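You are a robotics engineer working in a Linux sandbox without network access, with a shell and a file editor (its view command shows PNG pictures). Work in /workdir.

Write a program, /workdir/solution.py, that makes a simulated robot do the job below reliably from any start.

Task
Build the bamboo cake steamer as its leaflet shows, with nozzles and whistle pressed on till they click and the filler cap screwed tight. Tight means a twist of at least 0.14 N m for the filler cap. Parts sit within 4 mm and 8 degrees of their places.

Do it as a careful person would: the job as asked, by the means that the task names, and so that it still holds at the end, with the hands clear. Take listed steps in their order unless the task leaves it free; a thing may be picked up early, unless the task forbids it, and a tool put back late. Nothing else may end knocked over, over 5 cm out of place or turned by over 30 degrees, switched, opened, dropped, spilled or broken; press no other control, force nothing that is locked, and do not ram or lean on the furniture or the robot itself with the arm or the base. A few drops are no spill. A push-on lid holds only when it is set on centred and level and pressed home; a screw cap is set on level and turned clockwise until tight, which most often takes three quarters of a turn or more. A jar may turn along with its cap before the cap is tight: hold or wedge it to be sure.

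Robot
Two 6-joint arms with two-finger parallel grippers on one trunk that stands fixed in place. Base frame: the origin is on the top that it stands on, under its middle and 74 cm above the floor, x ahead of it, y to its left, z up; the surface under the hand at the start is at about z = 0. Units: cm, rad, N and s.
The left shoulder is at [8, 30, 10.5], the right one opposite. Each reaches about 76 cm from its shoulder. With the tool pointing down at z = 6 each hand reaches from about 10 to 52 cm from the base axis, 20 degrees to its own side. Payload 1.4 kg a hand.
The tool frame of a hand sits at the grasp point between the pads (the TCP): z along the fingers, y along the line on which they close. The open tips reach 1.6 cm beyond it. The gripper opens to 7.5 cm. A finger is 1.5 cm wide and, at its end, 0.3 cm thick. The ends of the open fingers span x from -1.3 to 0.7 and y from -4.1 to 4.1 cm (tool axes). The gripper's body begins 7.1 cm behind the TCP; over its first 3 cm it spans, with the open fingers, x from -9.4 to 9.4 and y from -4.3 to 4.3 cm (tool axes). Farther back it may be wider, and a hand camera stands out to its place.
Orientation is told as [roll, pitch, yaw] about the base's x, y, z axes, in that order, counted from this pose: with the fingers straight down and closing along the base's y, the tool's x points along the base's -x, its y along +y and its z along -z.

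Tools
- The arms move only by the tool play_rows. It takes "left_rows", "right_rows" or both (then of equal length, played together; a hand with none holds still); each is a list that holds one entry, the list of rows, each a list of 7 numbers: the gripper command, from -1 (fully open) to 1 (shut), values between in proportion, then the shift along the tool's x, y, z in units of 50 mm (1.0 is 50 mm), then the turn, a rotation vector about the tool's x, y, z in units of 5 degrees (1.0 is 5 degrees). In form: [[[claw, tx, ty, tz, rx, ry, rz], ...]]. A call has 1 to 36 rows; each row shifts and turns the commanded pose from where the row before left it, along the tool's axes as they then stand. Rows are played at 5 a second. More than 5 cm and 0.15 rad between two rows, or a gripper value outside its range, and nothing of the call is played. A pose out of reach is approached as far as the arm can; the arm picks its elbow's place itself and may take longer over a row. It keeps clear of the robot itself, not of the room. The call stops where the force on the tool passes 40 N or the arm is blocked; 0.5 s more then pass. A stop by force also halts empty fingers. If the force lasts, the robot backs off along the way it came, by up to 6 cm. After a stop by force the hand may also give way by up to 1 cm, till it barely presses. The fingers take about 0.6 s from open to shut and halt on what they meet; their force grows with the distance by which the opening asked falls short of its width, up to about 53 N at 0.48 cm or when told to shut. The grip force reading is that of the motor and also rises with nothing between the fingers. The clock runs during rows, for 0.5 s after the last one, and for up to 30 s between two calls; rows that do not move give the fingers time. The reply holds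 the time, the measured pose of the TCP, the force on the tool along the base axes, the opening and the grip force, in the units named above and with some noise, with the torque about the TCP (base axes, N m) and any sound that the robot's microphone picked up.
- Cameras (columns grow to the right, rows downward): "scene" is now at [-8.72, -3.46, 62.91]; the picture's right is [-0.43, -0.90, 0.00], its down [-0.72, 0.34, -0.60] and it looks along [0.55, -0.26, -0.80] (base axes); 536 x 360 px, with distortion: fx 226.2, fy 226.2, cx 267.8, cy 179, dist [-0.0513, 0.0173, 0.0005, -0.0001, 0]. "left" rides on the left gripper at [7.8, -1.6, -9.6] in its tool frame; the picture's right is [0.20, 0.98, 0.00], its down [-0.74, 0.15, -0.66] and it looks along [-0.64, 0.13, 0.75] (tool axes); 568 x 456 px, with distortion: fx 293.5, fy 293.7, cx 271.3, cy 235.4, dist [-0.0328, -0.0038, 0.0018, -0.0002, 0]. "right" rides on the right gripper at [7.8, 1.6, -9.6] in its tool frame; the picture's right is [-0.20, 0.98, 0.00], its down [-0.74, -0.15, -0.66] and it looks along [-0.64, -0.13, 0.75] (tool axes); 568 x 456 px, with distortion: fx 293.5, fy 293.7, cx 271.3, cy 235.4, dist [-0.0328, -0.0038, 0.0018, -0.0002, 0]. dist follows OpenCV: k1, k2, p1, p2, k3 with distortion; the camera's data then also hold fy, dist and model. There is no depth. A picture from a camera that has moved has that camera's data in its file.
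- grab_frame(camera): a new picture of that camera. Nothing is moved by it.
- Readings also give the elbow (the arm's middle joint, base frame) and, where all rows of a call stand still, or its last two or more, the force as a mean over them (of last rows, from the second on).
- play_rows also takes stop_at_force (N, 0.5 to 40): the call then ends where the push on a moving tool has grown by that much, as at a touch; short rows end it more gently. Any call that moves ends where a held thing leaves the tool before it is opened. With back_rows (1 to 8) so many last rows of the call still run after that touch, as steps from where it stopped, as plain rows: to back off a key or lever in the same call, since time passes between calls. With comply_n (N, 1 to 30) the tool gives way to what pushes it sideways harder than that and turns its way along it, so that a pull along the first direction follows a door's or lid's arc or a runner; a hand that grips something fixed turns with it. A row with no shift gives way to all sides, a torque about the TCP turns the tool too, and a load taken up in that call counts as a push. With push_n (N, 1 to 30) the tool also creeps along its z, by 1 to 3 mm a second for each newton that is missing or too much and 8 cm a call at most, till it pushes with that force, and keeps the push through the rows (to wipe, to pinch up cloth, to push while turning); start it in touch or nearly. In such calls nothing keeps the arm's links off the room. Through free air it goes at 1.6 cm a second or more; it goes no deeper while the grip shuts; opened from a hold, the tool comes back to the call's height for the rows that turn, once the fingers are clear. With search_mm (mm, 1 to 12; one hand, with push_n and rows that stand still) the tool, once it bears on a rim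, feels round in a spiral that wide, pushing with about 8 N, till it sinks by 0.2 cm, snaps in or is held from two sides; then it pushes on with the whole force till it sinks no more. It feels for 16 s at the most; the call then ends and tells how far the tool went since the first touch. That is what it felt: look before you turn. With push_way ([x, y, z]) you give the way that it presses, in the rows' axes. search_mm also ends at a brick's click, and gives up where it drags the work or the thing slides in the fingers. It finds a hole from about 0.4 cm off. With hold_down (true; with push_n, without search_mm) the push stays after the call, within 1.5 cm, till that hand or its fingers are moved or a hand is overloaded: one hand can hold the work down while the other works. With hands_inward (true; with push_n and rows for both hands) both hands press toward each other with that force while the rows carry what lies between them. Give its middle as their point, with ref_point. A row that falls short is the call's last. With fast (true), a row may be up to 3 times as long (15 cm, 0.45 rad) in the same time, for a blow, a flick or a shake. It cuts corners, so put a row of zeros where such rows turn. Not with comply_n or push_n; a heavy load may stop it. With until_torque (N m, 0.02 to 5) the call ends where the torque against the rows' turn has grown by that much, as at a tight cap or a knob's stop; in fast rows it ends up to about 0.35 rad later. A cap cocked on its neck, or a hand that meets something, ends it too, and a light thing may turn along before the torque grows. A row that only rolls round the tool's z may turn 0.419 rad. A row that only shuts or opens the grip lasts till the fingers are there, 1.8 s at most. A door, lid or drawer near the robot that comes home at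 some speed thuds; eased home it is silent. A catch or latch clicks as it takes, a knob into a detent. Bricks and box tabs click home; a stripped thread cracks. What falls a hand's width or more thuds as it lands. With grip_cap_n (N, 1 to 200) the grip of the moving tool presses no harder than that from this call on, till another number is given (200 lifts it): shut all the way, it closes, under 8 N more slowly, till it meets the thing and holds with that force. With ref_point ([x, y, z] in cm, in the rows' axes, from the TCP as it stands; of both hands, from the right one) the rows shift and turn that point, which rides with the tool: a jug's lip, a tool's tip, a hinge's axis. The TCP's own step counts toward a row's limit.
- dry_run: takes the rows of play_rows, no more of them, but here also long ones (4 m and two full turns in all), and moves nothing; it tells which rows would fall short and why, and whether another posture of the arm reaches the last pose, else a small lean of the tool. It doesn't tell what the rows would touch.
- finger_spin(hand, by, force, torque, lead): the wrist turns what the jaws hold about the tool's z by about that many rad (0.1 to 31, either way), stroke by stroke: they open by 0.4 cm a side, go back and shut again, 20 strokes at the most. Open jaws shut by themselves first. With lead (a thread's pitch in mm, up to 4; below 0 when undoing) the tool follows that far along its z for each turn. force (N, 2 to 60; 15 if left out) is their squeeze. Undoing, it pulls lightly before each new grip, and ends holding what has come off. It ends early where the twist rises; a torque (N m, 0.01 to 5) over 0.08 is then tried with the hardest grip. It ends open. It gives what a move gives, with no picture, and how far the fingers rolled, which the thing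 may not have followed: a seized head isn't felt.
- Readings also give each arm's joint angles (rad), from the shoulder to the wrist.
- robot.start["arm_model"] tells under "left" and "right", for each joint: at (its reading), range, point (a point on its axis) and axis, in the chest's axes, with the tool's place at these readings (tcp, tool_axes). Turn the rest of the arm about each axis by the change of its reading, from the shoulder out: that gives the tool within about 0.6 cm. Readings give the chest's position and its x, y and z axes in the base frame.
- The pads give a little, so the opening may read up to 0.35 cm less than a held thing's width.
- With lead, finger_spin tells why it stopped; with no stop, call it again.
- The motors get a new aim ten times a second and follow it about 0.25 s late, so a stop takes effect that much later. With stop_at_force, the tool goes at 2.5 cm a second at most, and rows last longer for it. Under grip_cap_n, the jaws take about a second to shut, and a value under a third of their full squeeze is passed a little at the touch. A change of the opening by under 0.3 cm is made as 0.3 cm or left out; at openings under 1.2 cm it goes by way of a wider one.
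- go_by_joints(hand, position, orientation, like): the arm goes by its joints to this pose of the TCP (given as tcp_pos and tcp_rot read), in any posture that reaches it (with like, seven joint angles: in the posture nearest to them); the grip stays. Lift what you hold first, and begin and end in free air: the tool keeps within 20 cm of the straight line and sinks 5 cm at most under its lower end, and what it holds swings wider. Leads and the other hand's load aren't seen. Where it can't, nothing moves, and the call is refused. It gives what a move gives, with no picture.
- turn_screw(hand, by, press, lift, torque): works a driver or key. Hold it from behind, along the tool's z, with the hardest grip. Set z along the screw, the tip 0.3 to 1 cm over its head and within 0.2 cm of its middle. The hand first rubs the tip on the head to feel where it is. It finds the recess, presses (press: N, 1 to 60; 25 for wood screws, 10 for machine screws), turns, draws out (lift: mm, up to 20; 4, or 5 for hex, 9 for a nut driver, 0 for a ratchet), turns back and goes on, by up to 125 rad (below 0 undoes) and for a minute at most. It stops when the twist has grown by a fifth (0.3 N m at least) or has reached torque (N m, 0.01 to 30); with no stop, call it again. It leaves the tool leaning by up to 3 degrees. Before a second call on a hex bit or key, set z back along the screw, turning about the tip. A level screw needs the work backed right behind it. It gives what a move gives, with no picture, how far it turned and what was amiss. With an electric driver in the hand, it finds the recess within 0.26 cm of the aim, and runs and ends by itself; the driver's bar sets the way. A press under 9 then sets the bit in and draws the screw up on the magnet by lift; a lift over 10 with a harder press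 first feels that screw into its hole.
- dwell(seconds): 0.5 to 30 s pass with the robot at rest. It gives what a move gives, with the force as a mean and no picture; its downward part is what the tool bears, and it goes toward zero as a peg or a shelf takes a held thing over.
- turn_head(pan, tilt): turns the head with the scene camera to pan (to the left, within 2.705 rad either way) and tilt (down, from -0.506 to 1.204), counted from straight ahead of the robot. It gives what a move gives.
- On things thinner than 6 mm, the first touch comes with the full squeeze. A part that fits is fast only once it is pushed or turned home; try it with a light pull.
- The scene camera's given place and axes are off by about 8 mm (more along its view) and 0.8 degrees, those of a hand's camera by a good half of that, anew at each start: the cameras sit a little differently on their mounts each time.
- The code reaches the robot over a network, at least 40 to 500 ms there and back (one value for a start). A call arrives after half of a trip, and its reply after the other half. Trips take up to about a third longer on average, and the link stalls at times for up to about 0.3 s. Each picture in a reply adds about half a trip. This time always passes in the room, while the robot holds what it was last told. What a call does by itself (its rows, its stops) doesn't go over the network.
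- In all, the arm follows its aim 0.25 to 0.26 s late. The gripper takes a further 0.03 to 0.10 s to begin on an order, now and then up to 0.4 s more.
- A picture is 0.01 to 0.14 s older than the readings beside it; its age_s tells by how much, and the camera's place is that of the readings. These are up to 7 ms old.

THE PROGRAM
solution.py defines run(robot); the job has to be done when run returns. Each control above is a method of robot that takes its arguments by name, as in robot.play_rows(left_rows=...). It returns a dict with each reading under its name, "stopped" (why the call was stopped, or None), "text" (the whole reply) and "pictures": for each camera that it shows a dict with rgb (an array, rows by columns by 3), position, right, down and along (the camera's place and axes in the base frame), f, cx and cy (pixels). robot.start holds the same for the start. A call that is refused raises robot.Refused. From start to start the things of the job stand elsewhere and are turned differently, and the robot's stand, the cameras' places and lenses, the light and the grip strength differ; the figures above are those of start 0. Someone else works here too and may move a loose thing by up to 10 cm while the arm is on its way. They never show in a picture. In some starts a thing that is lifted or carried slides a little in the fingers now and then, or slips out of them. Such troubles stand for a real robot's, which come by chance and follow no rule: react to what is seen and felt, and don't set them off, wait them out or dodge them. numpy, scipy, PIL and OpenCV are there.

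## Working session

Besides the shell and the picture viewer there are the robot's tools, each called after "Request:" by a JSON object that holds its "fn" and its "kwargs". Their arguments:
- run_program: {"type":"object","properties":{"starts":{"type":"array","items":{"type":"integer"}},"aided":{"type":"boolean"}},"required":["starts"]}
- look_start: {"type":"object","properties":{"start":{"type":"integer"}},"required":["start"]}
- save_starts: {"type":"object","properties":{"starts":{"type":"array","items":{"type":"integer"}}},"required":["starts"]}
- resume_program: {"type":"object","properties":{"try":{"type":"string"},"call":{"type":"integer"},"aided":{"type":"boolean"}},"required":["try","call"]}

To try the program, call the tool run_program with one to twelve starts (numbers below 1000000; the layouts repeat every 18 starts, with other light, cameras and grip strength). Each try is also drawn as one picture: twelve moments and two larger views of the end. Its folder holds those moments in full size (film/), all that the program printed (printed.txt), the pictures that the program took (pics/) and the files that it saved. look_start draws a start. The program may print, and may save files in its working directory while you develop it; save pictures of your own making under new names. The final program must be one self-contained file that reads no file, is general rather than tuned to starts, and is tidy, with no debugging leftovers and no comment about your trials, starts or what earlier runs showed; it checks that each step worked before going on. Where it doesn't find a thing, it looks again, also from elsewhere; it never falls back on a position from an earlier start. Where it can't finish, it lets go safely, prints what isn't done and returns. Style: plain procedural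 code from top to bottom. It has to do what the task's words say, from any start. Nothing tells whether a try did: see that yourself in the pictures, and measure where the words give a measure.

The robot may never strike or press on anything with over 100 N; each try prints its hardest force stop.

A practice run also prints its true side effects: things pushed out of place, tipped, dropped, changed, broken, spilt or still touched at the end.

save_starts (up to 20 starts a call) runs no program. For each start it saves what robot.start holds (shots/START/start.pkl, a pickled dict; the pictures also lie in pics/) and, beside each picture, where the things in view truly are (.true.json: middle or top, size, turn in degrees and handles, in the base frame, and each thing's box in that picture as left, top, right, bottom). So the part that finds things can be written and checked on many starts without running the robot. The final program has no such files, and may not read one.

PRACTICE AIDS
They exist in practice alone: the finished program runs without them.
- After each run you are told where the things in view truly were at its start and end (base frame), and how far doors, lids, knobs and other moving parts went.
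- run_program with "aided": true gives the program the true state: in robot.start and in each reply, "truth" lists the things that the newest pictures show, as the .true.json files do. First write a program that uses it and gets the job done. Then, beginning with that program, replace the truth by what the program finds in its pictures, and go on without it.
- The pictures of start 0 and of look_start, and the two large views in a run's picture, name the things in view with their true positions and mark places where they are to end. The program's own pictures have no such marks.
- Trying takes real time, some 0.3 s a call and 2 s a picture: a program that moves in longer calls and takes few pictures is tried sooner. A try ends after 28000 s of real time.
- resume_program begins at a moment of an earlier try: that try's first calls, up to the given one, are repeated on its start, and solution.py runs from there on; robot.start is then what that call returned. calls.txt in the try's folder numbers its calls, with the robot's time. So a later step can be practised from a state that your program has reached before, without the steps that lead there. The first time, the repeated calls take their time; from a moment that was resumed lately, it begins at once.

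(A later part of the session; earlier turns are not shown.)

```bash
cd /workdir && cat src/a_geometry.py src/b_shapes.py src/c_estimate.py
```

```text
"""Builds the bamboo cake steamer in the order of its leaflet.

Lengths are in cm, angles in rad, forces in N. A pose is a 4 x 4 matrix.
"""
import itertools
from types import SimpleNamespace as Record

import cv2
import numpy as np
from scipy.optimize import linear_sum_assignment
from scipy.spatial import ConvexHull
from scipy.spatial.transform import Rotation


# ---------------------------------------------------------------- poses

DEG = np.pi / 180
UP = np.array([0.0, 0.0, 1.0])


def turn(vector):
    vector = np.array(vector, float)
    return Rotation.from_rotvec(vector.reshape(-1, 3)).as_matrix().reshape(vector.shape + (3,))


def turn_vector(axes):
    return Rotation.from_matrix(axes).as_rotvec()


def pose_of(position=(0, 0, 0), axes=np.eye(3)):
    position, axes = np.asarray(position, float), np.asarray(axes, float)
    pose = np.zeros(np.broadcast_shapes(position.shape[:-1], axes.shape[:-2]) + (4, 4))
    pose[..., :3, :3], pose[..., :3, 3], pose[..., 3, 3] = axes, position, 1
    return pose


def upright(position, yaw=0.0):
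    return pose_of(position, turn(np.multiply.outer(yaw, UP)))


def inverse(pose):
    return np.linalg.inv(pose)


def apply(pose, points):
    return np.atleast_2d(points) @ np.swapaxes(pose[..., :3, :3], -1, -2) + pose[..., None, :3, 3]


def nudged(pose, step):
    """The pose shifted by step[:3] and turned about its own origin by step[3:]."""
    return pose_of(pose[:3, 3] + step[:3], turn(step[3:]) @ pose[:3, :3])


def step_between(start, end):
    return np.r_[end[:3, 3] - start[:3, 3], turn_vector(end[:3, :3] @ start[:3, :3].T)]


def raised(pose, height):
    return pose_of(UP * height) @ pose


def yaw_of(pose):
    return np.arctan2(-pose[..., 0, 1], pose[..., 1, 1])


def lean_of(pose):
    return np.arccos(np.clip(pose[2, 2], -1, 1))


def wrapped(angle):
    return (angle + np.pi) % (2 * np.pi) - np.pi


def length(vectors):
    return np.linalg.norm(vectors, axis=-1)


def unit(vectors):
    return vectors / (length(vectors)[..., None] + 1e-12)


def lever(offset):
    """Turns a small step of a body into the step of a point that lies at this offset."""
    matrix = np.eye(6)
    matrix[:3, 3:] = np.cross(np.eye(3), offset).T
    return matrix


# ---------------------------------------------------------------- the arms
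# Joint angles count from the posture with the upper arm upright and the fingers down.

HANDS = ("left", "right")
ARM_FOOT = {"left": np.array([6.0, 30.0, 0.0]), "right": np.array([6.0, -30.0, 0.0])}
FINGERS_DOWN = np.diag([-1.0, 1.0, -1.0])
JOINT_AXES = np.array([[0, 0, 1], [0, 1, 0], [0, 1, 0], [0, 1, 0], [1, 0, 0], [0, 0, 1]], float)
LINKS = np.array([[2, 0, 10.5], [0, 0, 26.4], [24.5, 0, 6], [0, 0, -7.4], [0, 0, 0], [-4.4, 0, -16.625]])
JOINT_LOW = np.array([-2.58, -1.535, -1.535, -3.1, -1.535, -2.059])
JOINT_HIGH = np.array([2.58, 2.059, 1.483, -0.035, 1.535, 2.059])
LINK_WEIGHTS = np.array([0.0, 12.0, 9.0, 4.0, 3.5, 6.0])


def tool_axes(yaw, tilt):
    """Fingers that close level, leaning by tilt from straight down toward the heading yaw."""
    return turn(np.multiply.outer(yaw, UP)) @ turn(np.multiply.outer(tilt, [0, -1, 0])) @ FINGERS_DOWN


def arm_chain(joints):
    """Tool pose, joint positions (and the TCP) and joint axes, all from the arm's foot."""
    axes, position = np.eye(3), np.zeros(joints.shape[:-1] + (3,))
    points, directions = [position], []
    for i in range(6):
        axes = axes @ turn(np.multiply.outer(joints[..., i], JOINT_AXES[i]))
        position = position + axes @ LINKS[i]
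        points.append(position)
        directions.append(axes @ JOINT_AXES[i])
    return pose_of(position, axes @ FINGERS_DOWN), np.stack(points, -2), np.stack(directions, -2)


def arm_joints(pose):
    """Joint angles for a tool pose given from the arm's foot, and how much reach is left."""
    axes = pose[..., :3, :3] @ FINGERS_DOWN
    wrist = pose[..., :3, 3] - axes @ LINKS[5]
    swing = np.arctan2(wrist[..., 1], wrist[..., 0])
    local = turn(np.multiply.outer(-swing, UP)) @ axes
    pitch = np.arctan2(local[..., 0, 2], local[..., 2, 2])
    sway = -np.arcsin(np.clip(local[..., 1, 2], -1, 1))
    roll = np.arctan2(local[..., 1, 0], local[..., 1, 1])
    out = length(wrist[..., :2]) - LINKS[3, 2] * np.sin(pitch) - LINKS[0, 0]
    high = wrist[..., 2] - LINKS[3, 2] * np.cos(pitch) - LINKS[0, 2]
    span, upper, fore = np.hypot(out, high), length(LINKS[1]), length(LINKS[2])
    bend = np.arccos(np.clip((span**2 - upper**2 - fore**2) / (2 * upper * fore), -1, 1))
    shoulder = np.arctan2(out, high) - np.arctan2(fore * np.sin(bend), upper + fore * np.cos(bend))
    elbow = bend - np.arctan2(LINKS[2, 0], LINKS[2, 2])
    return np.stack([swing, shoulder, elbow, pitch - shoulder - elbow, sway, roll], -1), upper + fore - span


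def arm_jacobian(joints):
    _, points, directions = arm_chain(joints)
    return np.vstack([np.cross(directions, points[6] - points[:6]).T, directions.T])


def gravity_torques(joints):
    """What the arm's own weight asks of each joint, in N m."""
    _, points, directions = arm_chain(joints)
    middles = (points[:-1] + points[1:]) / 2
    moments = [LINK_WEIGHTS[i:] @ np.cross(middles[i:] - points[i], -UP) for i in range(6)]
    return np.sum(directions * moments, axis=1) / 100


# ---------------------------------------------------------------- shapes
# A shape is made of turned pieces, convex blocks and straight edges. Its origin is at its foot.


def turned(profile, at=(0, 0, 0), marks=()):
    """A piece turned from a profile of (radius, height); marks are more rings to be seen on it."""
    profile = np.array(profile, float)
    rings = np.array([ring for ring in [*profile, *marks] if ring[0] > 0])
    return Record(profile=profile, at=np.array(at, float), rings=rings,
                  radius=profile[:, 0].max(), height=profile[:, 1].max())


def block(corners):
    """A convex piece, as the planes that bound it."""
    return np.unique(ConvexHull(corners).equations.round(4), axis=0)


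def box(*spans):
    return block(list(itertools.product(*spans)))


def straight_edges(segments, spacing):
    """Points along the segments, each followed by its direction."""
    rows = [np.zeros((0, 6))]
    for start, end in np.array(segments, float):
        count = int(length(end - start) / spacing) + 2
        points = start + (end - start) * np.linspace(0.1, 0.9, count)[:, None]
        rows.append(np.c_[points, np.tile(unit(end - start), (count, 1))])
    return np.vstack(rows)


def rectangle(x, y, z):
    corners = [(x, y, z), (-x, y, z), (-x, -y, z), (x, -y, z)]
    return list(zip(corners, corners[1:] + corners[:1]))


def shape(pieces=(), blocks=(), segments=(), spacing=0.6):
    edges = straight_edges(segments, spacing)
    return Record(pieces=pieces, blocks=blocks, edges=edges,
                  radius=max([piece.radius for piece in pieces] + list(length(edges[:, :2]))),
                  height=max([piece.height + piece.at[2] for piece in pieces] + list(edges[:, 2])))


def fingers_shape(opening):
    """Both fingers and the gripper's body, in the tool's frame."""
    tip, knuckle, root = (0.67, 0.24, 1.48), (0.74, 0.67, -1.29), (0.64, 2.31, -4.91)
    toe, heel, spine = (0.6, 0, 1.62), (-0.69, -0.06, 1.33), (-6.62, 0.28, -5.5)
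    blade = [tip, knuckle, toe, heel, (0.74, 0, -1.29), (-3, 0, -1.29)]
    wedge = [knuckle, root, spine, (0.74, 0, -1.29), (-3, 0, -1.29), (0.7, 0, -7), (0.7, 2.5, -7), (-7, 2.5, -7)]
    lines = [(tip, knuckle), (knuckle, root), ((0.67, 0.05, 1.5), (0.67, 0.2, 1.5))]
    if opening > 5:
        lines += [(toe, heel), (heel, spine)]
    blocks, segments = [box((-9.4, 1.0), (-4.3, 4.3), (-12, -6.3))], []
    for side in (-1, 1):
        blocks += [block((np.array(piece) + (0, opening / 2, 0)) * (1, side, 1)) for piece in (blade, wedge)]
        segments += list((np.array(lines) + (0, opening / 2, 0)) * (1, side, 1))
    return shape(blocks=blocks, segments=segments, spacing=0.3)


BOILER_SIZE = (12.5, 7.5, 8.0)
DECK_SIZE = (12.7, 7.7, 1.02)
DECK_SEAT = 7.2
TRAY_FLOOR = 0.4
KNOB_AT = (0.0, 1.2, DECK_SIZE[2])
NECK_AT = (-8.52, 4.0, DECK_SIZE[2])
HOLDER_AT = (5.02, 4.81, DECK_SIZE[2])
WHISTLE_AT = (10.02, 4.2, DECK_SIZE[2])
STUBS_AT = [(x, -3.61, DECK_SIZE[2]) for x in (-9.92, -3.31, 3.31, 9.92)]
HANDLE_EDGES = [((13.9, -3, 5.95), (13.9, 3, 5.95)), ((12.52, -3, 6.55), (12.52, 3, 6.55)),
                ((12.7, -2.95, 6.3), (13.7, -2.95, 6.3)), ((12.7, 2.95, 6.3), (13.7, 2.95, 6.3))]

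SHAPES = {
    "boiler": shape(
        blocks=[box((-12.4, 12.4), (-7.4, 7.4), (0, 7.98))],
        segments=rectangle(12.42, 7.42, 8.0) + HANDLE_EDGES + list(np.array(HANDLE_EDGES) * (-1, 1, 1))),
    "deck": shape(
        pieces=[turned([(0, 0), (0.41, 0), (0.41, 1.09), (0, 1.09)], at, [(0.18, 1.09)]) for at in STUBS_AT] + [
            turned([(0, 0), (0.33, 0), (0.33, 0.92), (0, 0.92)], WHISTLE_AT),
            turned([(0, 0), (1.29, 0), (1.29, 1.08), (0, 1.08)], NECK_AT, [(1.03, 1.08)]),
            turned([(0.66, 0), (1.01, 0), (1.01, 2.85), (0.66, 2.85)], HOLDER_AT),
            turned([(0, 0), (0.75, 0), (0.75, 1.4), (1.35, 1.4), (1.35, 3.03), (0, 3.2)], KNOB_AT)],
        blocks=[box((-12.7, 12.7), (-7.7, 7.7), (0.8, 1.0))],
        segments=rectangle(*DECK_SIZE)),
    "cap": shape([turned([(0, 0), (1.73, 0), (1.73, 1.29), (1.92, 1.29), (1.92, 2.28), (0, 2.3)])]),
    "whistle": shape([turned([(0, 0), (1.06, 0), (1.06, 1.15), (0.69, 1.15), (0.69, 3.7), (1.03, 3.7),
                              (1.03, 4.85), (0, 5.24)], marks=[(0.18, 5.24)])]),
    "nozzle": shape([turned([(0, 0), (1.17, 0), (1.17, 1.1), (0.79, 1.1), (0.79, 2.96), (0.61, 3.2), (0, 3.2)],
                            marks=[(0.22, 3.2)])]),
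    "rod": shape([turned([(0, 0), (0.58, 0), (0.58, 7.02), (1.33, 7.02), (1.33, 8.03), (0, 8.2)])]),
    "cup": shape([turned([(0, 0), (1.35, 0), (1.35, 1.78), (2.35, 1.78), (2.35, 3.1), (2.19, 3.1),
                          (2.19, 1.9), (0, 1.9)])]),
    "tube": shape([turned([(1.42, 0), (1.94, 0), (1.94, 6.19), (1.42, 6.19)])]),
    "stopper": shape([turned([(0, 0), (1.1, 0), (1.1, 1.05), (2.1, 1.07), (0.74, 1.59), (0.74, 2.88), (0, 3.1)])]),
}
ARM_BASE = Record(pieces=[turned([(0, 0), (5, 0), (5, 15), (0, 15)])], blocks=[box((-4.5, 4.5), (-11, 11), (0, 1))])
HEAD_POLE = shape([turned([(0, 0), (5.5, 0), (5.5, 5), (0, 5)]), turned([(0, 0), (3.5, 0), (3.5, 60), (0, 60)])])
ROBOT_FEET = [(HEAD_POLE, np.eye(4))] + [(ARM_BASE, pose_of(foot)) for foot in ARM_FOOT.values()]


def outline(form, eye):
    """Where a shape may show edges to an eye: points, each followed by the edge's direction."""
    rows = [form.edges]
    for piece in form.pieces:
        for radius, height in piece.rings:
            angle = np.linspace(0, 2 * np.pi, int(10 + 14 * radius), endpoint=False)
            cos, sin, zero = np.cos(angle), np.sin(angle), 0 * angle
            rows.append(np.c_[piece.at + np.c_[radius * cos, radius * sin, zero + height], -sin, cos, zero])
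        way = eye - piece.at
        for (radius, low), (other, high) in zip(piece.profile, piece.profile[1:]):
            if radius == other and high - low > 0.4:
                heights = low + (high - low) * np.linspace(0.12, 0.88, 3 + int(2 * (high - low)))
                for side in (-1, 1):
                    angle = np.arctan2(way[1], way[0]) + side * np.arccos(min(1, radius / (length(way[:2]) + 1e-6)))
                    foot = piece.at + (radius + 0.005) * np.array([np.cos(angle), np.sin(angle), 0])
                    rows.append(np.c_[foot + np.outer(heights, UP), np.tile(UP, (len(heights), 1))])
    return np.vstack(rows)


def behind_piece(piece, points, rays):
    """Which of the rays from these points run into a turned piece."""
    start = piece.profile
    widen, rise = (np.roll(start, -1, 0) - start).T
    rise = np.where(abs(rise) < 0.002, 0.002, rise)
    radius = start[:, 0] + widen / rise * (points[:, 2:] - start[:, 1])
    growth = widen / rise * rays[:, 2:]
    a = np.sum(rays[:, :2] ** 2, 1)[:, None] - growth**2 + 1e-12
    b = np.sum(points[:, :2] * rays[:, :2], 1)[:, None] - radius * growth
    square = b * b - a * (np.sum(points[:, :2] ** 2, 1)[:, None] - radius**2)
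    hit = np.zeros(len(points), bool)
    for sign in (-1, 1):
        far = (sign * np.sqrt(np.maximum(square, 0)) - b) / a
        share = (points[:, 2:] + far * rays[:, 2:] - start[:, 1]) / rise
        hit |= np.any((square > 0) & (far > 0.04) & (share >= 0) & (share <= 1), axis=1)
    return hit


def behind_block(planes, points, rays):
    gap, rate = points @ planes[:, :3].T + planes[:, 3], rays @ planes[:, :3].T + 1e-9
    enter = np.where(rate < 0, -gap / rate, 0.04).max(1)
    leave = np.where(rate > 0, -gap / rate, np.inf).min(1)
    return leave > enter


def hidden_by(form, pose, points, eye):
    """Which points a shape at this pose hides from the eye."""
    points, eye = apply(inverse(pose), points), apply(inverse(pose), eye)
    rays = unit(eye - points)
    hit = np.zeros(len(points), bool)
    for planes in form.blocks:
        hit |= behind_block(planes, points, rays) & behind_block(planes, eye + 0 * points, -rays)
    for piece in form.pieces:
        middle = piece.at + UP * piece.height / 2
        near = length(np.cross(middle - points, rays)) < np.hypot(piece.radius, piece.height / 2)
        near &= np.sum((middle - eye) * rays, 1) < 0
        if near.any():
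            hit[near] |= behind_piece(piece, points[near] - piece.at, rays[near])
    return hit


def gap_to(form, pose, points):
    """How far each point is from a shape at this pose."""
    points = apply(inverse(pose), points)
    gaps = [np.max(points @ planes[:, :3].T + planes[:, 3], axis=-1) for planes in form.blocks]
    for piece in form.pieces:
        local = points - piece.at
        gaps.append(np.maximum(length(local[..., :2]) - piece.radius,
                               abs(local[..., 2] - piece.height / 2) - piece.height / 2))
    return np.min(gaps, axis=0)


# ---------------------------------------------------------------- where everything is
# One Kalman filter holds the poses of the parts together with the errors of the arms and of
# the cameras' mounts. Each is a body: a pose in the frame of its parent (None is the bench).

PLAY = np.array([0.06] * 3 + [0.17 * DEG] * 3)
JOINT_ERRORS = [0.03] * 6 + [0.004, 0.004, 0.02, 0.02]


def doubt(across, height, lean, yaw):
    return np.array([across, across, height, lean * DEG, lean * DEG, yaw * DEG])


def add_body(job, kind, parent, pose, spread):
    first = len(job.covariance)
    body = Record(kind=kind, parent=parent, pose=pose, slot=slice(first, first + len(spread)),
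                  slope=np.eye(6), errors=None, seat=None, lost=kind in SHAPES, seen=None, misses=0, troubles=0,
                  origin=None, hunted=False)
    job.covariance = np.pad(job.covariance, (0, len(spread)))
    job.bodies.append(body)
    add_doubt(job, body, spread)
    return body


def add_doubt(job, body, spread):
    """Makes a body's pose less sure, by a spread along and about its own axes."""
    root = np.kron(np.eye(2), body.pose[:3, :3]) * spread if len(spread) == 6 else np.diag(spread)
    job.covariance[body.slot, body.slot] += root @ root.T


def locate(job, body):
    """A body's pose on the bench, and how that pose follows the filter's state."""
    if body is None:
        return np.eye(4), np.zeros((6, len(job.covariance)))
    base, slope = locate(job, body.parent)
    pose = base @ body.pose
    slope = lever(pose[:3, 3] - base[:3, 3]) @ slope
    slope[:, body.slot] += np.kron(np.eye(2), base[:3, :3]) @ body.slope
    return pose, slope


def where(body):
    return np.eye(4) if body is None else where(body.parent) @ body.pose


def put(job, body, parent, pose, spread):
    """Forgets all about a body and takes it to be at this pose on the bench, riding on parent."""
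    body.parent, body.pose = parent, inverse(where(parent)) @ pose
    body.lost, body.misses = False, 0
    job.covariance[body.slot, :] = job.covariance[:, body.slot] = 0
    add_doubt(job, body, spread)


def lose(job, part):
    """Gives a part's place up as unknown."""
    put(job, part, None, where(part), np.zeros(6))
    part.lost = True
    job.vacated[part.kind].append(part.pose[:3, 3].copy())


def rides_on(body, base):
    return body is not None and (body is base or rides_on(body.parent, base))


def known(body):
    return body is None or not body.lost and known(body.parent)


def known_parts(job, but=None):
    return [part for part in job.parts if known(part) and part is not but]


def correct(job, slope, offset, noise):
    """Takes in a measured offset from the predicted pose."""
    shared = job.covariance @ slope.T
    gain = shared @ np.linalg.inv(slope @ shared + noise)
    job.covariance -= gain @ shared.T
    job.covariance = (job.covariance + job.covariance.T) / 2
    change = gain @ offset
    for body in job.bodies:
        if body.errors is None:
            body.pose = nudged(body.pose, change[body.slot])
        else:
            body.errors = body.errors + change[body.slot]
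    for arm in job.arms.values():
        set_wrist(arm)


def error_basis(joints):
    """How the joints' offsets and their sag under the arm's weight add to the angles read."""
    return np.hstack([np.eye(6), np.diag(gravity_torques(joints))[:, 1:5]])


def set_wrist(arm):
    basis = error_basis(arm.joints)
    joints = arm.joints + basis @ arm.wrist.errors
    arm.wrist.pose, arm.wrist.slope = arm_chain(joints)[0], arm_jacobian(joints) @ basis


def take_reading(job, arm, reading):
    """Moves an arm to a new reading; its play is forgotten the more, the farther it went."""
    joints = arm_joints(pose_of(-ARM_FOOT[arm.hand]) @ reading)[0]
    kept = np.exp(-length(joints - arm.joints) / 0.5)
    arm.reading, arm.joints = reading, joints
    arm.tool.pose = nudged(np.eye(4), kept * step_between(np.eye(4), arm.tool.pose))
    job.covariance[arm.tool.slot, :] *= kept
    job.covariance[:, arm.tool.slot] *= kept
    add_doubt(job, arm.tool, PLAY * np.sqrt(1 - kept**2))
    set_wrist(arm)


def reading_for(arm, pose):
    """What the arm reads when its tool truly is at this pose."""
    joints = arm_joints(inverse(arm.foot.pose) @ pose @ inverse(arm.tool.pose))[0]
    joints = joints - error_basis(joints) @ arm.wrist.errors
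    return pose_of(ARM_FOOT[arm.hand]) @ arm_chain(joints)[0]


def tool_reading(reply, hand):
    axes = Rotation.from_euler("xyz", reply[hand + "_tcp_rot"]).as_matrix() @ FINGERS_DOWN
    return pose_of(reply[hand + "_tcp_pos"], axes)


def camera_reading(picture):
    axes = np.transpose([picture["right"], picture["down"], picture["along"]])
    return pose_of(picture["position"], Rotation.from_matrix(axes).as_matrix())


def new_job(robot):
    start = robot.start
    job = Record(robot=robot, covariance=np.zeros((0, 0)), bodies=[], arms={}, parts=[], cameras={}, overviews=[],
                 busy=None, oriented=False, clicked=False, tight=False, vacated={kind: [] for kind in SHAPES},
                 chance=np.random.default_rng(0))
    for hand in HANDS:
        reading = tool_reading(start, hand)
        arm = job.arms[hand] = Record(hand=hand, command=reading, joints=np.zeros(6), claw=-1.0, held=None,
                                      opening=start[hand + "_opening"], force=np.zeros(3))
        arm.foot = add_body(job, "foot", None, pose_of(ARM_FOOT[hand]), doubt(0.8, 0.7, 0.8, 0.01))
        arm.wrist = add_body(job, "wrist", arm.foot, np.eye(4), JOINT_ERRORS)
        arm.wrist.errors = np.zeros(len(JOINT_ERRORS))
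        arm.tool = add_body(job, "tool", arm.wrist, np.eye(4), PLAY)
        arm.mount = inverse(reading) @ camera_reading(start["pictures"][hand])
        job.cameras[hand] = add_body(job, "camera", arm.tool, arm.mount, doubt(0.45, 0.45, 0.5, 0.5))
        take_reading(job, arm, reading)
    job.head = add_body(job, "head", None, camera_reading(start["pictures"]["scene"]), np.zeros(6))
    job.cameras["scene"] = add_body(job, "camera", job.head, np.eye(4), doubt(0.6, 1.0, 0.7, 0.7))
    for kind in ["boiler", "deck", "cap", "rod", "whistle"] + 4 * ["tube", "stopper", "nozzle", "cup"]:
        job.parts.append(add_body(job, kind, None, np.eye(4), np.zeros(6)))
    job.boiler, job.deck, job.cap = job.parts[:3]
    return job
```

```bash
cd /workdir && cat src/d_vision.py src/e_search.py
```

```text
# ---------------------------------------------------------------- fitting shapes to pictures

# Colours as log(red / green) and log(blue / green), and by how much each of the two may be off.
TINTS = {
    "bench": (-0.2, -0.1, 0.08, 0.08), "cream": (0.03, -0.12, 0.07, 0.07), "blue": (-0.46, 0.46, 0.3, 0.27),
    "boiler": (-0.02, 0.035, 0.1, 0.08), "deck": (0.48, -0.47, 0.17, 0.2), "cap": (1.05, -0.13, 0.4, 0.2),
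    "whistle": (-0.01, -0.01, 0.09, 0.07), "nozzle": (0.24, -1.0, 0.2, 0.45), "rod": (0.28, -0.35, 0.11, 0.13),
    "cup": (-0.02, 0.035, 0.1, 0.07), "tube": (0.12, -0.46, 0.11, 0.18), "stopper": (-0.6, -0.63, 0.3, 0.28),
}


def tints(image):
    """Each pixel's colour, freed of the camera's cast by the green of the bench."""
    light = np.log(image + 4)
    tint = light[..., ::2] - light[..., 1:2]
    for _ in range(2):
        cast = (tint[::4, ::4] - np.float32(TINTS["bench"][:2])).reshape(-1, 2)
        green = length(cast) < 0.1
        if green.mean() > 0.04:
            tint -= np.median(cast[green], 0)
    return tint


def stain(view, *names):
    """A picture that is 1 where the view has one of the named colours."""
    return np.any([length((view.tint - TINTS[name][:2]) / TINTS[name][2:]) < 1 for name in names], 0).astype(np.float32)


def make_view(job, name, picture):
    """A picture with its lens, and the direction of the edge at each pixel (as a doubled angle)."""
    if name in HANDS:
        arm = job.arms[name]
        take_reading(job, arm, camera_reading(picture) @ inverse(arm.mount))
    else:
        job.head.pose = camera_reading(picture)
    image = cv2.GaussianBlur(np.asarray(picture["rgb"], np.float32), (0, 0), 0.6)
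    even = cv2.GaussianBlur(20 * np.sqrt(image + 8), (0, 0), 1.1 if name in HANDS else 0.5)
    across, down = cv2.Sobel(even, -1, 1, 0) / 8, cv2.Sobel(even, -1, 0, 1) / 8
    xx, yy, xy = np.sum(across**2, 2), np.sum(down**2, 2), np.sum(across * down, 2)
    lens = np.array([[picture["f"], 0, picture["cx"]], [0, picture.get("fy", picture["f"]), picture["cy"]], [0, 0, 1]])
    return Record(name=name, camera=job.cameras[name], head=job.head.pose, image=image, tint=tints(image), lens=lens,
                  distortion=np.array(picture.get("dist", np.zeros(5)), float),
                  grain=np.dstack([xx - yy, 2 * xy]) / (xx + yy + 8)[..., None])


def project(view, points):
    camera = where(view.camera)
    local = (points - camera[:3, 3]) @ camera[:3, :3]
    x, y = np.moveaxis(np.clip(local[..., :2] / np.maximum(local[..., 2:], 0.01), -2, 2), -1, 0)
    k1, k2, p1, p2, k3 = view.distortion
    square = np.minimum(x * x + y * y, 2.5)
    scale = 1 + square * (k1 + square * (k2 + square * k3))
    bent = np.stack([x * scale + 2 * p1 * x * y + p2 * (square + 2 * x * x),
                     y * scale + 2 * p2 * x * y + p1 * (square + 2 * y * y)], -1)
    return bent * np.diag(view.lens)[:2] + view.lens[:2, 2]


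def on_level(view, pixels, height):
    """The points at this height that the pixels show."""
    camera = where(view.camera)
    flat = cv2.undistortPoints(pixels[:, None].astype(float), view.lens, view.distortion)[:, 0]
    rays = np.c_[flat, np.ones(len(flat))] @ camera[:3, :3].T
    return camera[:3, 3] + rays * (height - camera[2, 3]) / np.minimum(rays[:, 2:], -1e-3)


def in_picture(view, pixels):
    return np.all((pixels > 3) & (pixels < np.array(view.image.shape[1::-1]) - 4), axis=-1)


def sample(image, pixels):
    """An image's values at a table (rows by columns by 2) of pixels."""
    return np.concatenate([cv2.remap(image, chunk.astype(np.float32), None, cv2.INTER_LINEAR)
                           for chunk in np.array_split(pixels, len(pixels) // 8000 + 1)])


def edge_pixels(view, pose, edges):
    """The pixels of a shape's edges and the edges' normals there."""
    pixels = project(view, apply(pose, edges[:, :3]))
    along = unit(project(view, apply(pose, edges[:, :3] + 0.02 * edges[:, 3:])) - pixels)
    return pixels, along[..., ::-1] * (-1, 1)


def agreement(grain, pixels, normals):
    """From -1 to 1: how well the picture's edges at these pixels run as the normals ask."""
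    found = sample(grain, pixels)
    x, y = normals[..., 0], normals[..., 1]
    return found[..., 0] * (x * x - y * y) + found[..., 1] * 2 * x * y


def nearest_edges(view, pixels, normals, reach):
    """How far along each normal the nearest clear edge lies, and a weight for it."""
    steps = np.arange(-reach - 1, reach + 1.01, 0.5)
    line = pixels[:, None] + normals[:, None] * steps[:, None]
    colours = sum(sample(view.image, line + side * normals[:, None, ::-1] * (1, -1)) for side in (-1, 0, 1)) / 3
    change, steps = length(colours[:, 2:] - colours[:, :-2]), steps[2:-2]
    before, here, after = change[:, :-2], change[:, 1:-1], change[:, 2:]
    merit = np.where((here >= before) & (here > after), np.minimum(here, 14) * np.exp(-(steps / reach) ** 2), 0)
    best = np.arange(len(pixels)), merit.argmax(1)
    peak = 0.25 * (before - after)[best] / np.minimum((before - 2 * here + after)[best], -1e-6)
    offsets = steps[best[1]] + np.clip(peak, -0.25, 0.25)
    weights = np.clip(agreement(view.grain, (pixels + normals * offsets[:, None])[None], normals)[0], 0, 1) ** 2
    return offsets, weights * (merit[best] > 0)


def pixel_flow(view, pose, edges):
    """How each edge point's pixel moves with a small step of the pose (points by 2 by 6)."""
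    pixels = project(view, apply(pose, edges[:, :3]))
    moved = [project(view, apply(nudged(pose, 1e-4 * step), edges[:, :3])) for step in np.eye(6)]
    return (np.stack(moved, -1) - pixels[..., None]) / 1e-4


def coarse_fit(view, pose, edges, covariance):
    """The step, of all that the covariance allows, with which the edges match the picture best."""
    edges = edges[::len(edges) // 120 + 1]
    pixels, normals = edge_pixels(view, pose, edges)
    root = np.linalg.cholesky(covariance)
    flow = pixel_flow(view, pose, edges) @ root
    squares, ways = np.linalg.eigh(np.einsum("nij,nik->jk", flow, flow) / len(edges))
    sizes, pitch = np.sqrt(np.maximum(squares, 1e-9)), 1.5
    while np.prod(2 * (3.3 * sizes // pitch) + 1) > 15000:
        pitch *= 1.1
    lines = [np.arange(-(3.3 * size // pitch), 3.3 * size // pitch + 1) * pitch / size for size in sizes]
    trials = np.stack(np.meshgrid(*lines), -1).reshape(-1, 6) @ ways.T
    trials = trials[length(trials) < 3.8]
    grain = view.grain if pitch < 2.5 else cv2.GaussianBlur(view.grain, (0, 0), pitch / 2)
    moved = pixels + (trials @ flow.reshape(-1, 6).T).reshape(len(trials), -1, 2)
    merit = agreement(grain, moved, normals).mean(1) * (1 - 0.015 * np.sum(trials**2, 1))
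    return root @ trials[merit.argmax()], pitch


def fine_fit(view, pose, edges, covariance, step, reach):
    """Refines a step by the nearest edges. Gives the step, and what the picture alone says of it."""
    for reach in (reach, 0.7 * reach, 2.5, 2, 2):
        trial = nudged(pose, step)
        pixels, normals = edge_pixels(view, trial, edges)
        offsets, weights = nearest_edges(view, pixels, normals, max(reach, 2))
        slope = np.einsum("ni,nij->nj", normals, pixel_flow(view, trial, edges))
        wanted = offsets + slope @ step
        for _ in range(3):
            trust = weights / (1 + ((wanted - slope @ step) / (0.4 * reach)) ** 2)
            knowledge, pull = slope.T @ (slope * trust[:, None]), slope.T @ (wanted * trust)
            step = np.linalg.solve(knowledge + np.linalg.inv(covariance), pull)
    noise = np.linalg.inv(knowledge + np.diag([0.01] * 3 + [1.0] * 3))
    return step, noise @ pull, noise


def arm_rods(arm):
    """Rough rods round an arm, as (start, end, radius)."""
    points = apply(arm.foot.pose, arm_chain(arm.joints + arm.wrist.errors[:6])[1])
    hand = apply(where(arm.tool), np.array([[-4.4, 0, -7], [0, 0, 0], [8, 0, -10]]))
    return [(points[0], points[1], 5.5), (points[1], points[2], 5), (points[2], points[3], 6.5),
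            (points[3], hand[0], 6.5), (hand[0], hand[1], 2 + arm.opening / 2), (points[4], hand[2], 2.5)]


def behind_arms(job, points, eye):
    hit = np.zeros(points.shape[:-1], bool)
    rays = unit(eye - points)
    for arm in job.arms.values():
        for start, end, radius in arm_rods(arm):
            for ball in np.linspace(start, end, int(length(end - start) / 3) + 2):
                along = np.sum((ball - points) * rays, -1)
                hit |= (along > 0) & (np.sum((ball - points) ** 2, -1) - along**2 < radius**2)
    return hit


def unhidden(job, view, points, but=None):
    """Which points are in the picture with no part of the job or of the robot before them."""
    eye = where(view.camera)[:3, 3]
    clear = in_picture(view, project(view, points))
    screens = [(SHAPES[part.kind], where(part)) for part in known_parts(job, but)]
    if view.name in HANDS:
        arm = job.arms[view.name]
        screens.append((fingers_shape(arm.opening), where(arm.tool)))
    else:
        clear &= ~behind_arms(job, points, eye)
    for form, pose in screens:
        if clear.any():
            clear[clear] = ~hidden_by(form, pose, points[clear], eye)
    return clear


def facing_edges(view, form, pose):
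    eye = apply(inverse(pose), where(view.camera)[:3, 3])[0]
    edges = outline(form, eye)
    return edges[~hidden_by(form, np.eye(4), edges[:, :3], eye)]


def visible_edges(job, view, part, pose):
    """The edges that a part at this pose shows in the view, and their share of its outline."""
    edges = facing_edges(view, SHAPES[part.kind], pose)
    clear = unhidden(job, view, apply(pose, edges[:, :3]), but=part)
    return edges[clear], clear.mean()


def seen_from(job, view, body):
    """A body's pose, and how that pose as seen by the view's camera follows the filter's state."""
    (pose, slope), (camera, camera_slope) = locate(job, body), locate(job, view.camera)
    return pose, slope - lever(pose[:3, 3] - camera[:3, 3]) @ camera_slope


def model_noise(view, pose, middle, size):
    """The error that is left in a fit however many edge points it has."""
    way = apply(pose, middle)[0] - where(view.camera)[:3, 3]
    pixel = length(way) / view.lens[0, 0]
    blur = 0.012 + 0.25 * pixel
    noise = np.diag([blur**2] * 3 + [(1.5 * blur / size) ** 2] * 3)
    noise[:3, :3] += np.outer(way, way) * (0.7 * blur / size) ** 2
    to_origin = lever(-pose[:3, :3] @ middle)
    return to_origin @ noise @ to_origin.T


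def match(view, pose, edges):
    pixels, normals = edge_pixels(view, pose, edges)
    return agreement(view.grain, pixels[None], normals).mean()


def measure(job, view, part, allowed=None):
    """Fits a part near where it is thought to be. None where too little of it can be seen."""
    form = SHAPES[part.kind]
    pose, slope = seen_from(job, view, part)
    edges, share = visible_edges(job, view, part, pose)
    if len(edges) < 35 or share < (0.1 if part is job.deck else 0.3):
        return None
    expected = slope @ job.covariance @ slope.T
    if allowed is None:
        if np.sqrt(np.trace(expected[:2, :2])) > max(form.radius / 2, 1.5):
            return None
        allowed = expected + np.diag(doubt(0.1, 0.1, 1.5 / form.radius, 1.5 / form.radius) ** 2)
    step, pitch = coarse_fit(view, pose, edges, allowed)
    edges, share = visible_edges(job, view, part, nudged(pose, step))
    if len(edges) < 30:
        return None
    step, offset, noise = fine_fit(view, pose, edges, allowed, step, 2 * pitch)
    noise = noise + model_noise(view, pose, UP * form.height / 2, min(form.radius, 7))
    return Record(slope=slope, offset=offset, noise=noise, share=share, pose=nudged(pose, step),
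                  score=match(view, nudged(pose, step), edges),
                  surprise=offset @ np.linalg.solve(expected + noise, offset))


def measure_fingers(job, view):
    """Finds how a hand's camera sits on its mount from the fingers in its picture."""
    arm = job.arms[view.name]
    pose, slope = seen_from(job, view, arm.tool)
    edges = fingers_shape(arm.opening).edges
    allowed = slope @ job.covariance @ slope.T + np.diag(doubt(0.05, 0.05, 0.3, 0.3) ** 2)
    step, pitch = coarse_fit(view, pose, edges, allowed)
    step, offset, noise = fine_fit(view, pose, edges, allowed, step, 2 * pitch)
    found = match(view, nudged(pose, step), edges) > 0.7
    if found:
        correct(job, slope, offset, noise + np.diag(doubt(0.05, 0.05, 0.8, 0.8) ** 2))
    return found


# ---------------------------------------------------------------- finding the parts

FLOOR_CORNER = np.array([-15, -100])
FLOOR_CELLS = np.stack(np.meshgrid(np.arange(-15.0, 70), np.arange(-100.0, 100), [0.0], indexing="ij"), -1)[:, :, 0]
LARGE = ("boiler", "deck")
GOOD_MATCH = {"boiler": 0.65, "deck": 0.48, "cap": 0.5, "whistle": 0.34, "nozzle": 0.4, "rod": 0.4, "cup": 0.47,
              "tube": 0.56, "stopper": 0.45}

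# Where a part shows its colour: how far from its axis, and at which two heights.
PATCHES = {"boiler": (4.5, 8, 8), "deck": (4.5, 1, 1), "cap": (0.9, 1, 2), "whistle": (0.3, 1, 4.4),
           "nozzle": (0.35, 0.8, 2.2), "rod": (0.5, 7.3, 7.8), "cup": (1, 2.6, 3), "tube": (0.8, 3.2, 4.2),
           "stopper": (0.9, 1.4, 2)}


def patch_points(kind):
    width, low, high = PATCHES[kind]
    return np.array(list(itertools.product((-width, 0, width), (-width, 0, width), (low, high))), float)


def largest_area(cells):
    """The rectangle round the largest area of a map, which the things that stand on it may have split."""
    labels = cv2.connectedComponents(cv2.dilate(cells.astype(np.uint8), np.ones((7, 7))))[1]
    area = np.zeros(cells.shape, np.uint8)
    if cells.any():
        points = np.argwhere(cells & (labels == np.bincount(labels[cells]).argmax()))[:, ::-1]
        cv2.fillConvexPoly(area, cv2.boxPoints(cv2.minAreaRect(np.float32(points))).round().astype(np.int32), 1)
    return area > 0


def first_to_last(marks):
    return np.maximum.accumulate(marks) & np.maximum.accumulate(marks[::-1])[::-1]


def map_floor(job):
    """Maps the bare bench, the trays and the bench's right end from the head camera's pictures."""
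    seen = {names: np.zeros(FLOOR_CELLS.shape[:2], np.uint8) for names in (("bench",), ("cream",), ("blue", "deck"))}
    for view in job.overviews:
        job.head.pose = view.head
        for names, cells in seen.items():
            cells |= sample(stain(view, *names), project(view, FLOOR_CELLS)) > 0.5
    bare, cream, blue = [cv2.morphologyEx(cells, cv2.MORPH_OPEN, np.ones((3, 3))) > 0 for cells in seen.values()]
    bench = np.outer(first_to_last(bare.sum(1) > 15), first_to_last(bare.sum(0) > 15))
    cream, blue = largest_area(cream & bench), largest_area(blue & bench)
    inner = cv2.erode(bench.astype(np.uint8), np.ones((7, 5))) > 0
    job.floor = Record(bench=inner | cream | blue, trays=cream | blue, bare=bare & ~cream & ~blue,
                       right=FLOOR_CELLS[0, bench.any(0).argmax(), 1],
                       back=np.max(FLOOR_CELLS[cream][:, 0], initial=44) + 5)


def on_map(cells, points):
    index = np.clip((points[..., :2] - FLOOR_CORNER).round(), 0, np.array(cells.shape) - 1).astype(int)
    return cells[index[..., 0], index[..., 1]]


def circle(radius, count=12, height=0.0):
    angle = np.linspace(0, 2 * np.pi, count, endpoint=False)
    return np.c_[radius * np.cos(angle), radius * np.sin(angle), 0 * angle + height]


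def standing_things(job, but=()):
    """The shapes and poses of what stands on the bench; a lost part counts where it was last."""
    parts = [part for part in job.parts if not any(part is other for other in but)]
    return ROBOT_FEET + [(SHAPES[part.kind], where(part)) for part in parts]


def room_at(job, spots, but=()):
    return np.min([gap_to(*thing, spots + UP) for thing in standing_things(job, but)], 0)


def likely_spots(job, view, part):
    """Free places on the bench or a tray at which the view has a part's colour."""
    kind, eye = part.kind, where(view.camera)[:3, 3]
    colour, floor, patch = stain(view, kind), stain(view, "bench", "cream", "blue"), patch_points(kind)
    stride = (2 if view.name in HANDS else 1) * (4 if kind in LARGE else 1)
    pixels = np.vstack([np.argwhere(colour[::stride, ::stride])[:, ::-1] * stride, (0, 0)])
    spots = on_level(view, pixels, PATCHES[kind][2] + TRAY_FLOOR / 2)
    spots = spots[np.unique(spots[:, :2] // (1.2 if kind in LARGE else 0.15), return_index=True, axis=0)[1]]
    spots[:, 2] = TRAY_FLOOR * on_map(job.floor.trays, spots)
    ring = circle(SHAPES[kind].radius + 1.5)
    tests = [lambda: length(spots - eye) < (45 if view.name in HANDS else 130),
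             lambda: abs(spots[:, 0] - 30) < 22 if kind in LARGE else on_map(job.floor.bench, spots),
             lambda: sample(colour, project(view, spots[:, None] + patch)).mean(1) > 0.6,
             lambda: (sample(floor, project(view, spots[:, None] + ring)).mean(1) > 0.25)
             | hidden_by(SHAPES["boiler"], where(job.boiler), spots + UP, eye),
             lambda: room_at(job, spots, [other for other in job.parts if not known(other)]) > 0.8,
             lambda: unhidden(job, view, spots + UP * PATCHES[kind][2])]
    if view.name == "scene" and kind not in LARGE:
        for place in job.vacated[kind]:
            spots = spots[length(spots - place) > 2]
    for test in tests:
        if len(spots):
            spots = spots[test()]
    return spots


def likely_poses(job, view, part):
    """Poses at which the view has the colour and the outline of a part, the best first."""
    form, spots = SHAPES[part.kind], likely_spots(job, view, part)
    grain = cv2.GaussianBlur(view.grain, (0, 0), 2) if part.kind in LARGE else view.grain
    tiles = spots[:, :2] // (2 * form.radius + 1) @ (1, 1000)
    found = []
    for tile in np.unique(tiles):
        group = spots[tiles == tile]
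        for yaw in np.arange(0, {"boiler": 180, "deck": 360}.get(part.kind, 1), 7.5) * DEG:
            middle = upright(group.mean(0), yaw)
            edges = facing_edges(view, form, middle) if part.kind in LARGE else visible_edges(job, view, part, middle)[0]
            if len(edges) > 20:
                scores = agreement(grain, *edge_pixels(view, upright(group, yaw), edges[::len(edges) // 90 + 1])).mean(1)
                found.append((scores.max(), upright(group[scores.argmax()], yaw)))
    return [pose for score, pose in sorted(found, key=lambda entry: -entry[0])[:6] if score > 0.12]


def search(job, view, part):
    """Looks all over a view for a part whose place is not known."""
    form, fits = SHAPES[part.kind], []
    spread = doubt(0.8, 0.1, 0.1, 4) if part.kind in LARGE else doubt(0.2, 0.03, 0.1, 0.1)
    for pose in likely_poses(job, view, part):
        put(job, part, None, pose, doubt(4, 0.03, 0.1, 10))
        fit = measure(job, view, part, np.diag(spread**2))
        if fit and fit.share > 0.3:
            fits.append((fit.score - 0.3 * max(0.6 - fit.share, 0), fit, pose))
    score, fit, pose = max(fits, key=lambda entry: entry[0], default=(0, None, None))
    part.lost = score < GOOD_MATCH[part.kind] + 0.08 * (view.name in HANDS)
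    part.score = score  # DEV
    part.seen = not part.lost
    if part.seen:
        put(job, part, None, pose, doubt(4, 0.03, 0.1, 10))
        correct(job, fit.slope, fit.offset, fit.noise)
    return part.seen


def steamer_shape(job):
    """The deck together with the small parts that ride on it."""
    pieces = [turned(piece.profile, apply(inverse(where(job.deck)) @ where(part), piece.at)[0])
              for part in job.parts if rides_on(part, job.deck) for piece in SHAPES[part.kind].pieces]
    return shape(pieces, SHAPES["deck"].blocks, rectangle(*DECK_SIZE), spacing=0.15)


def search_steamer(job, view):
    """Looks for the steamer, as far as it is built, round the place where it stood."""
    form, pose = steamer_shape(job), where(job.deck)
    for pitch, blur in ((0.7, 2), (0.1, 0.3)):
        grain = cv2.GaussianBlur(view.grain, (0, 0), blur)
        edges = facing_edges(view, form, pose)
        edges = edges[::len(edges) // 200 + 1]
        spots = pose[:3, 3] + pitch * np.array(list(itertools.product(range(-18, 19), range(-18, 19), [0])))
        poses = upright(spots, yaw_of(pose) + 5 * DEG * pitch * np.arange(-8, 9)[:, None])
        scores = np.array([agreement(grain, *edge_pixels(view, row, edges)).mean(1) for row in poses])
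        pose = poses[np.unravel_index(scores.argmax(), scores.shape)]
    job.deck.score = scores.max()  # DEV
    if scores.max() > 0.45:
        put(job, job.deck, None, pose, doubt(0.6, 0.03, 0.1, 2))
        job.deck.seen = follow(job, view, job.deck)


def search_all(job, view):
    if job.deck.seat and job.deck.lost:
        if view.name == "scene":
            search_steamer(job, view)
        return
    for kind in ("deck", "boiler", "tube", "stopper", "cap", "nozzle", "rod", "cup", "whistle"):
        for part in job.parts:
            if part.kind == kind and part.lost and not search(job, view, part):
                break


def follow(job, view, part):
    """Brings a part's pose up to date from a view. True if it is there, None if the view cannot tell."""
    fit = measure(job, view, part)
    if fit is None:
        return None
    enough = GOOD_MATCH[part.kind] - 0.03
    if view.name in HANDS and (fit.score < enough or fit.surprise > 30):
        before = job.covariance.copy()
        add_doubt(job, part, drift(part))
        again = measure(job, view, part)
        if again and again.score > max(enough, fit.score - 0.02) and again.share > 0.45:
            fit = again
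        else:
            job.covariance = before
    if fit.score > enough and fit.surprise < 45:
        correct(job, fit.slope, fit.offset, fit.noise)
        part.misses = 0
        return True
    return False if fit.share > 0.6 and fit.score < enough else None


def drift(part):
    """How far a part may have slid or been nudged since it was last seen."""
    size = max(SHAPES[part.kind].radius, 3)
    if part.parent is None:
        return doubt(0.6, 0.03, 0.3, 3)
    return doubt(0.3, 0.5, 20 / size, 3)


def look(job, name, wanted=None):
    """Takes a picture, follows the parts in it and searches it for the lost ones.
    The wanted part counts as lost unless the picture shows it or something that rides on it."""
    view = make_view(job, name, job.robot.grab_frame(camera=name)["pictures"][name])
    eye = where(view.camera)[:3, 3]
    for part in job.parts:
        part.seen = None
    for part in sorted(job.parts, key=lambda part: length(where(part)[:3, 3] - eye) / SHAPES[part.kind].radius):
        distance = length(where(part)[:3, 3] - eye)
        if known(part) and (distance < 42 or name == "scene"):
            part.seen = follow(job, view, part)
            if part.seen is False:
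                part.misses += 2 if part.kind in LARGE and name == "scene" else distance < 25
            if part.misses > 1 and part.parent is None:
                lose(job, part)
    if wanted and not any(part.seen for part in job.parts if rides_on(part, wanted)):
        lose(job, wanted)
    if name == "scene":
        job.overviews = job.overviews[:3] + [view]
        map_floor(job)
    search_all(job, view)
    return view
```

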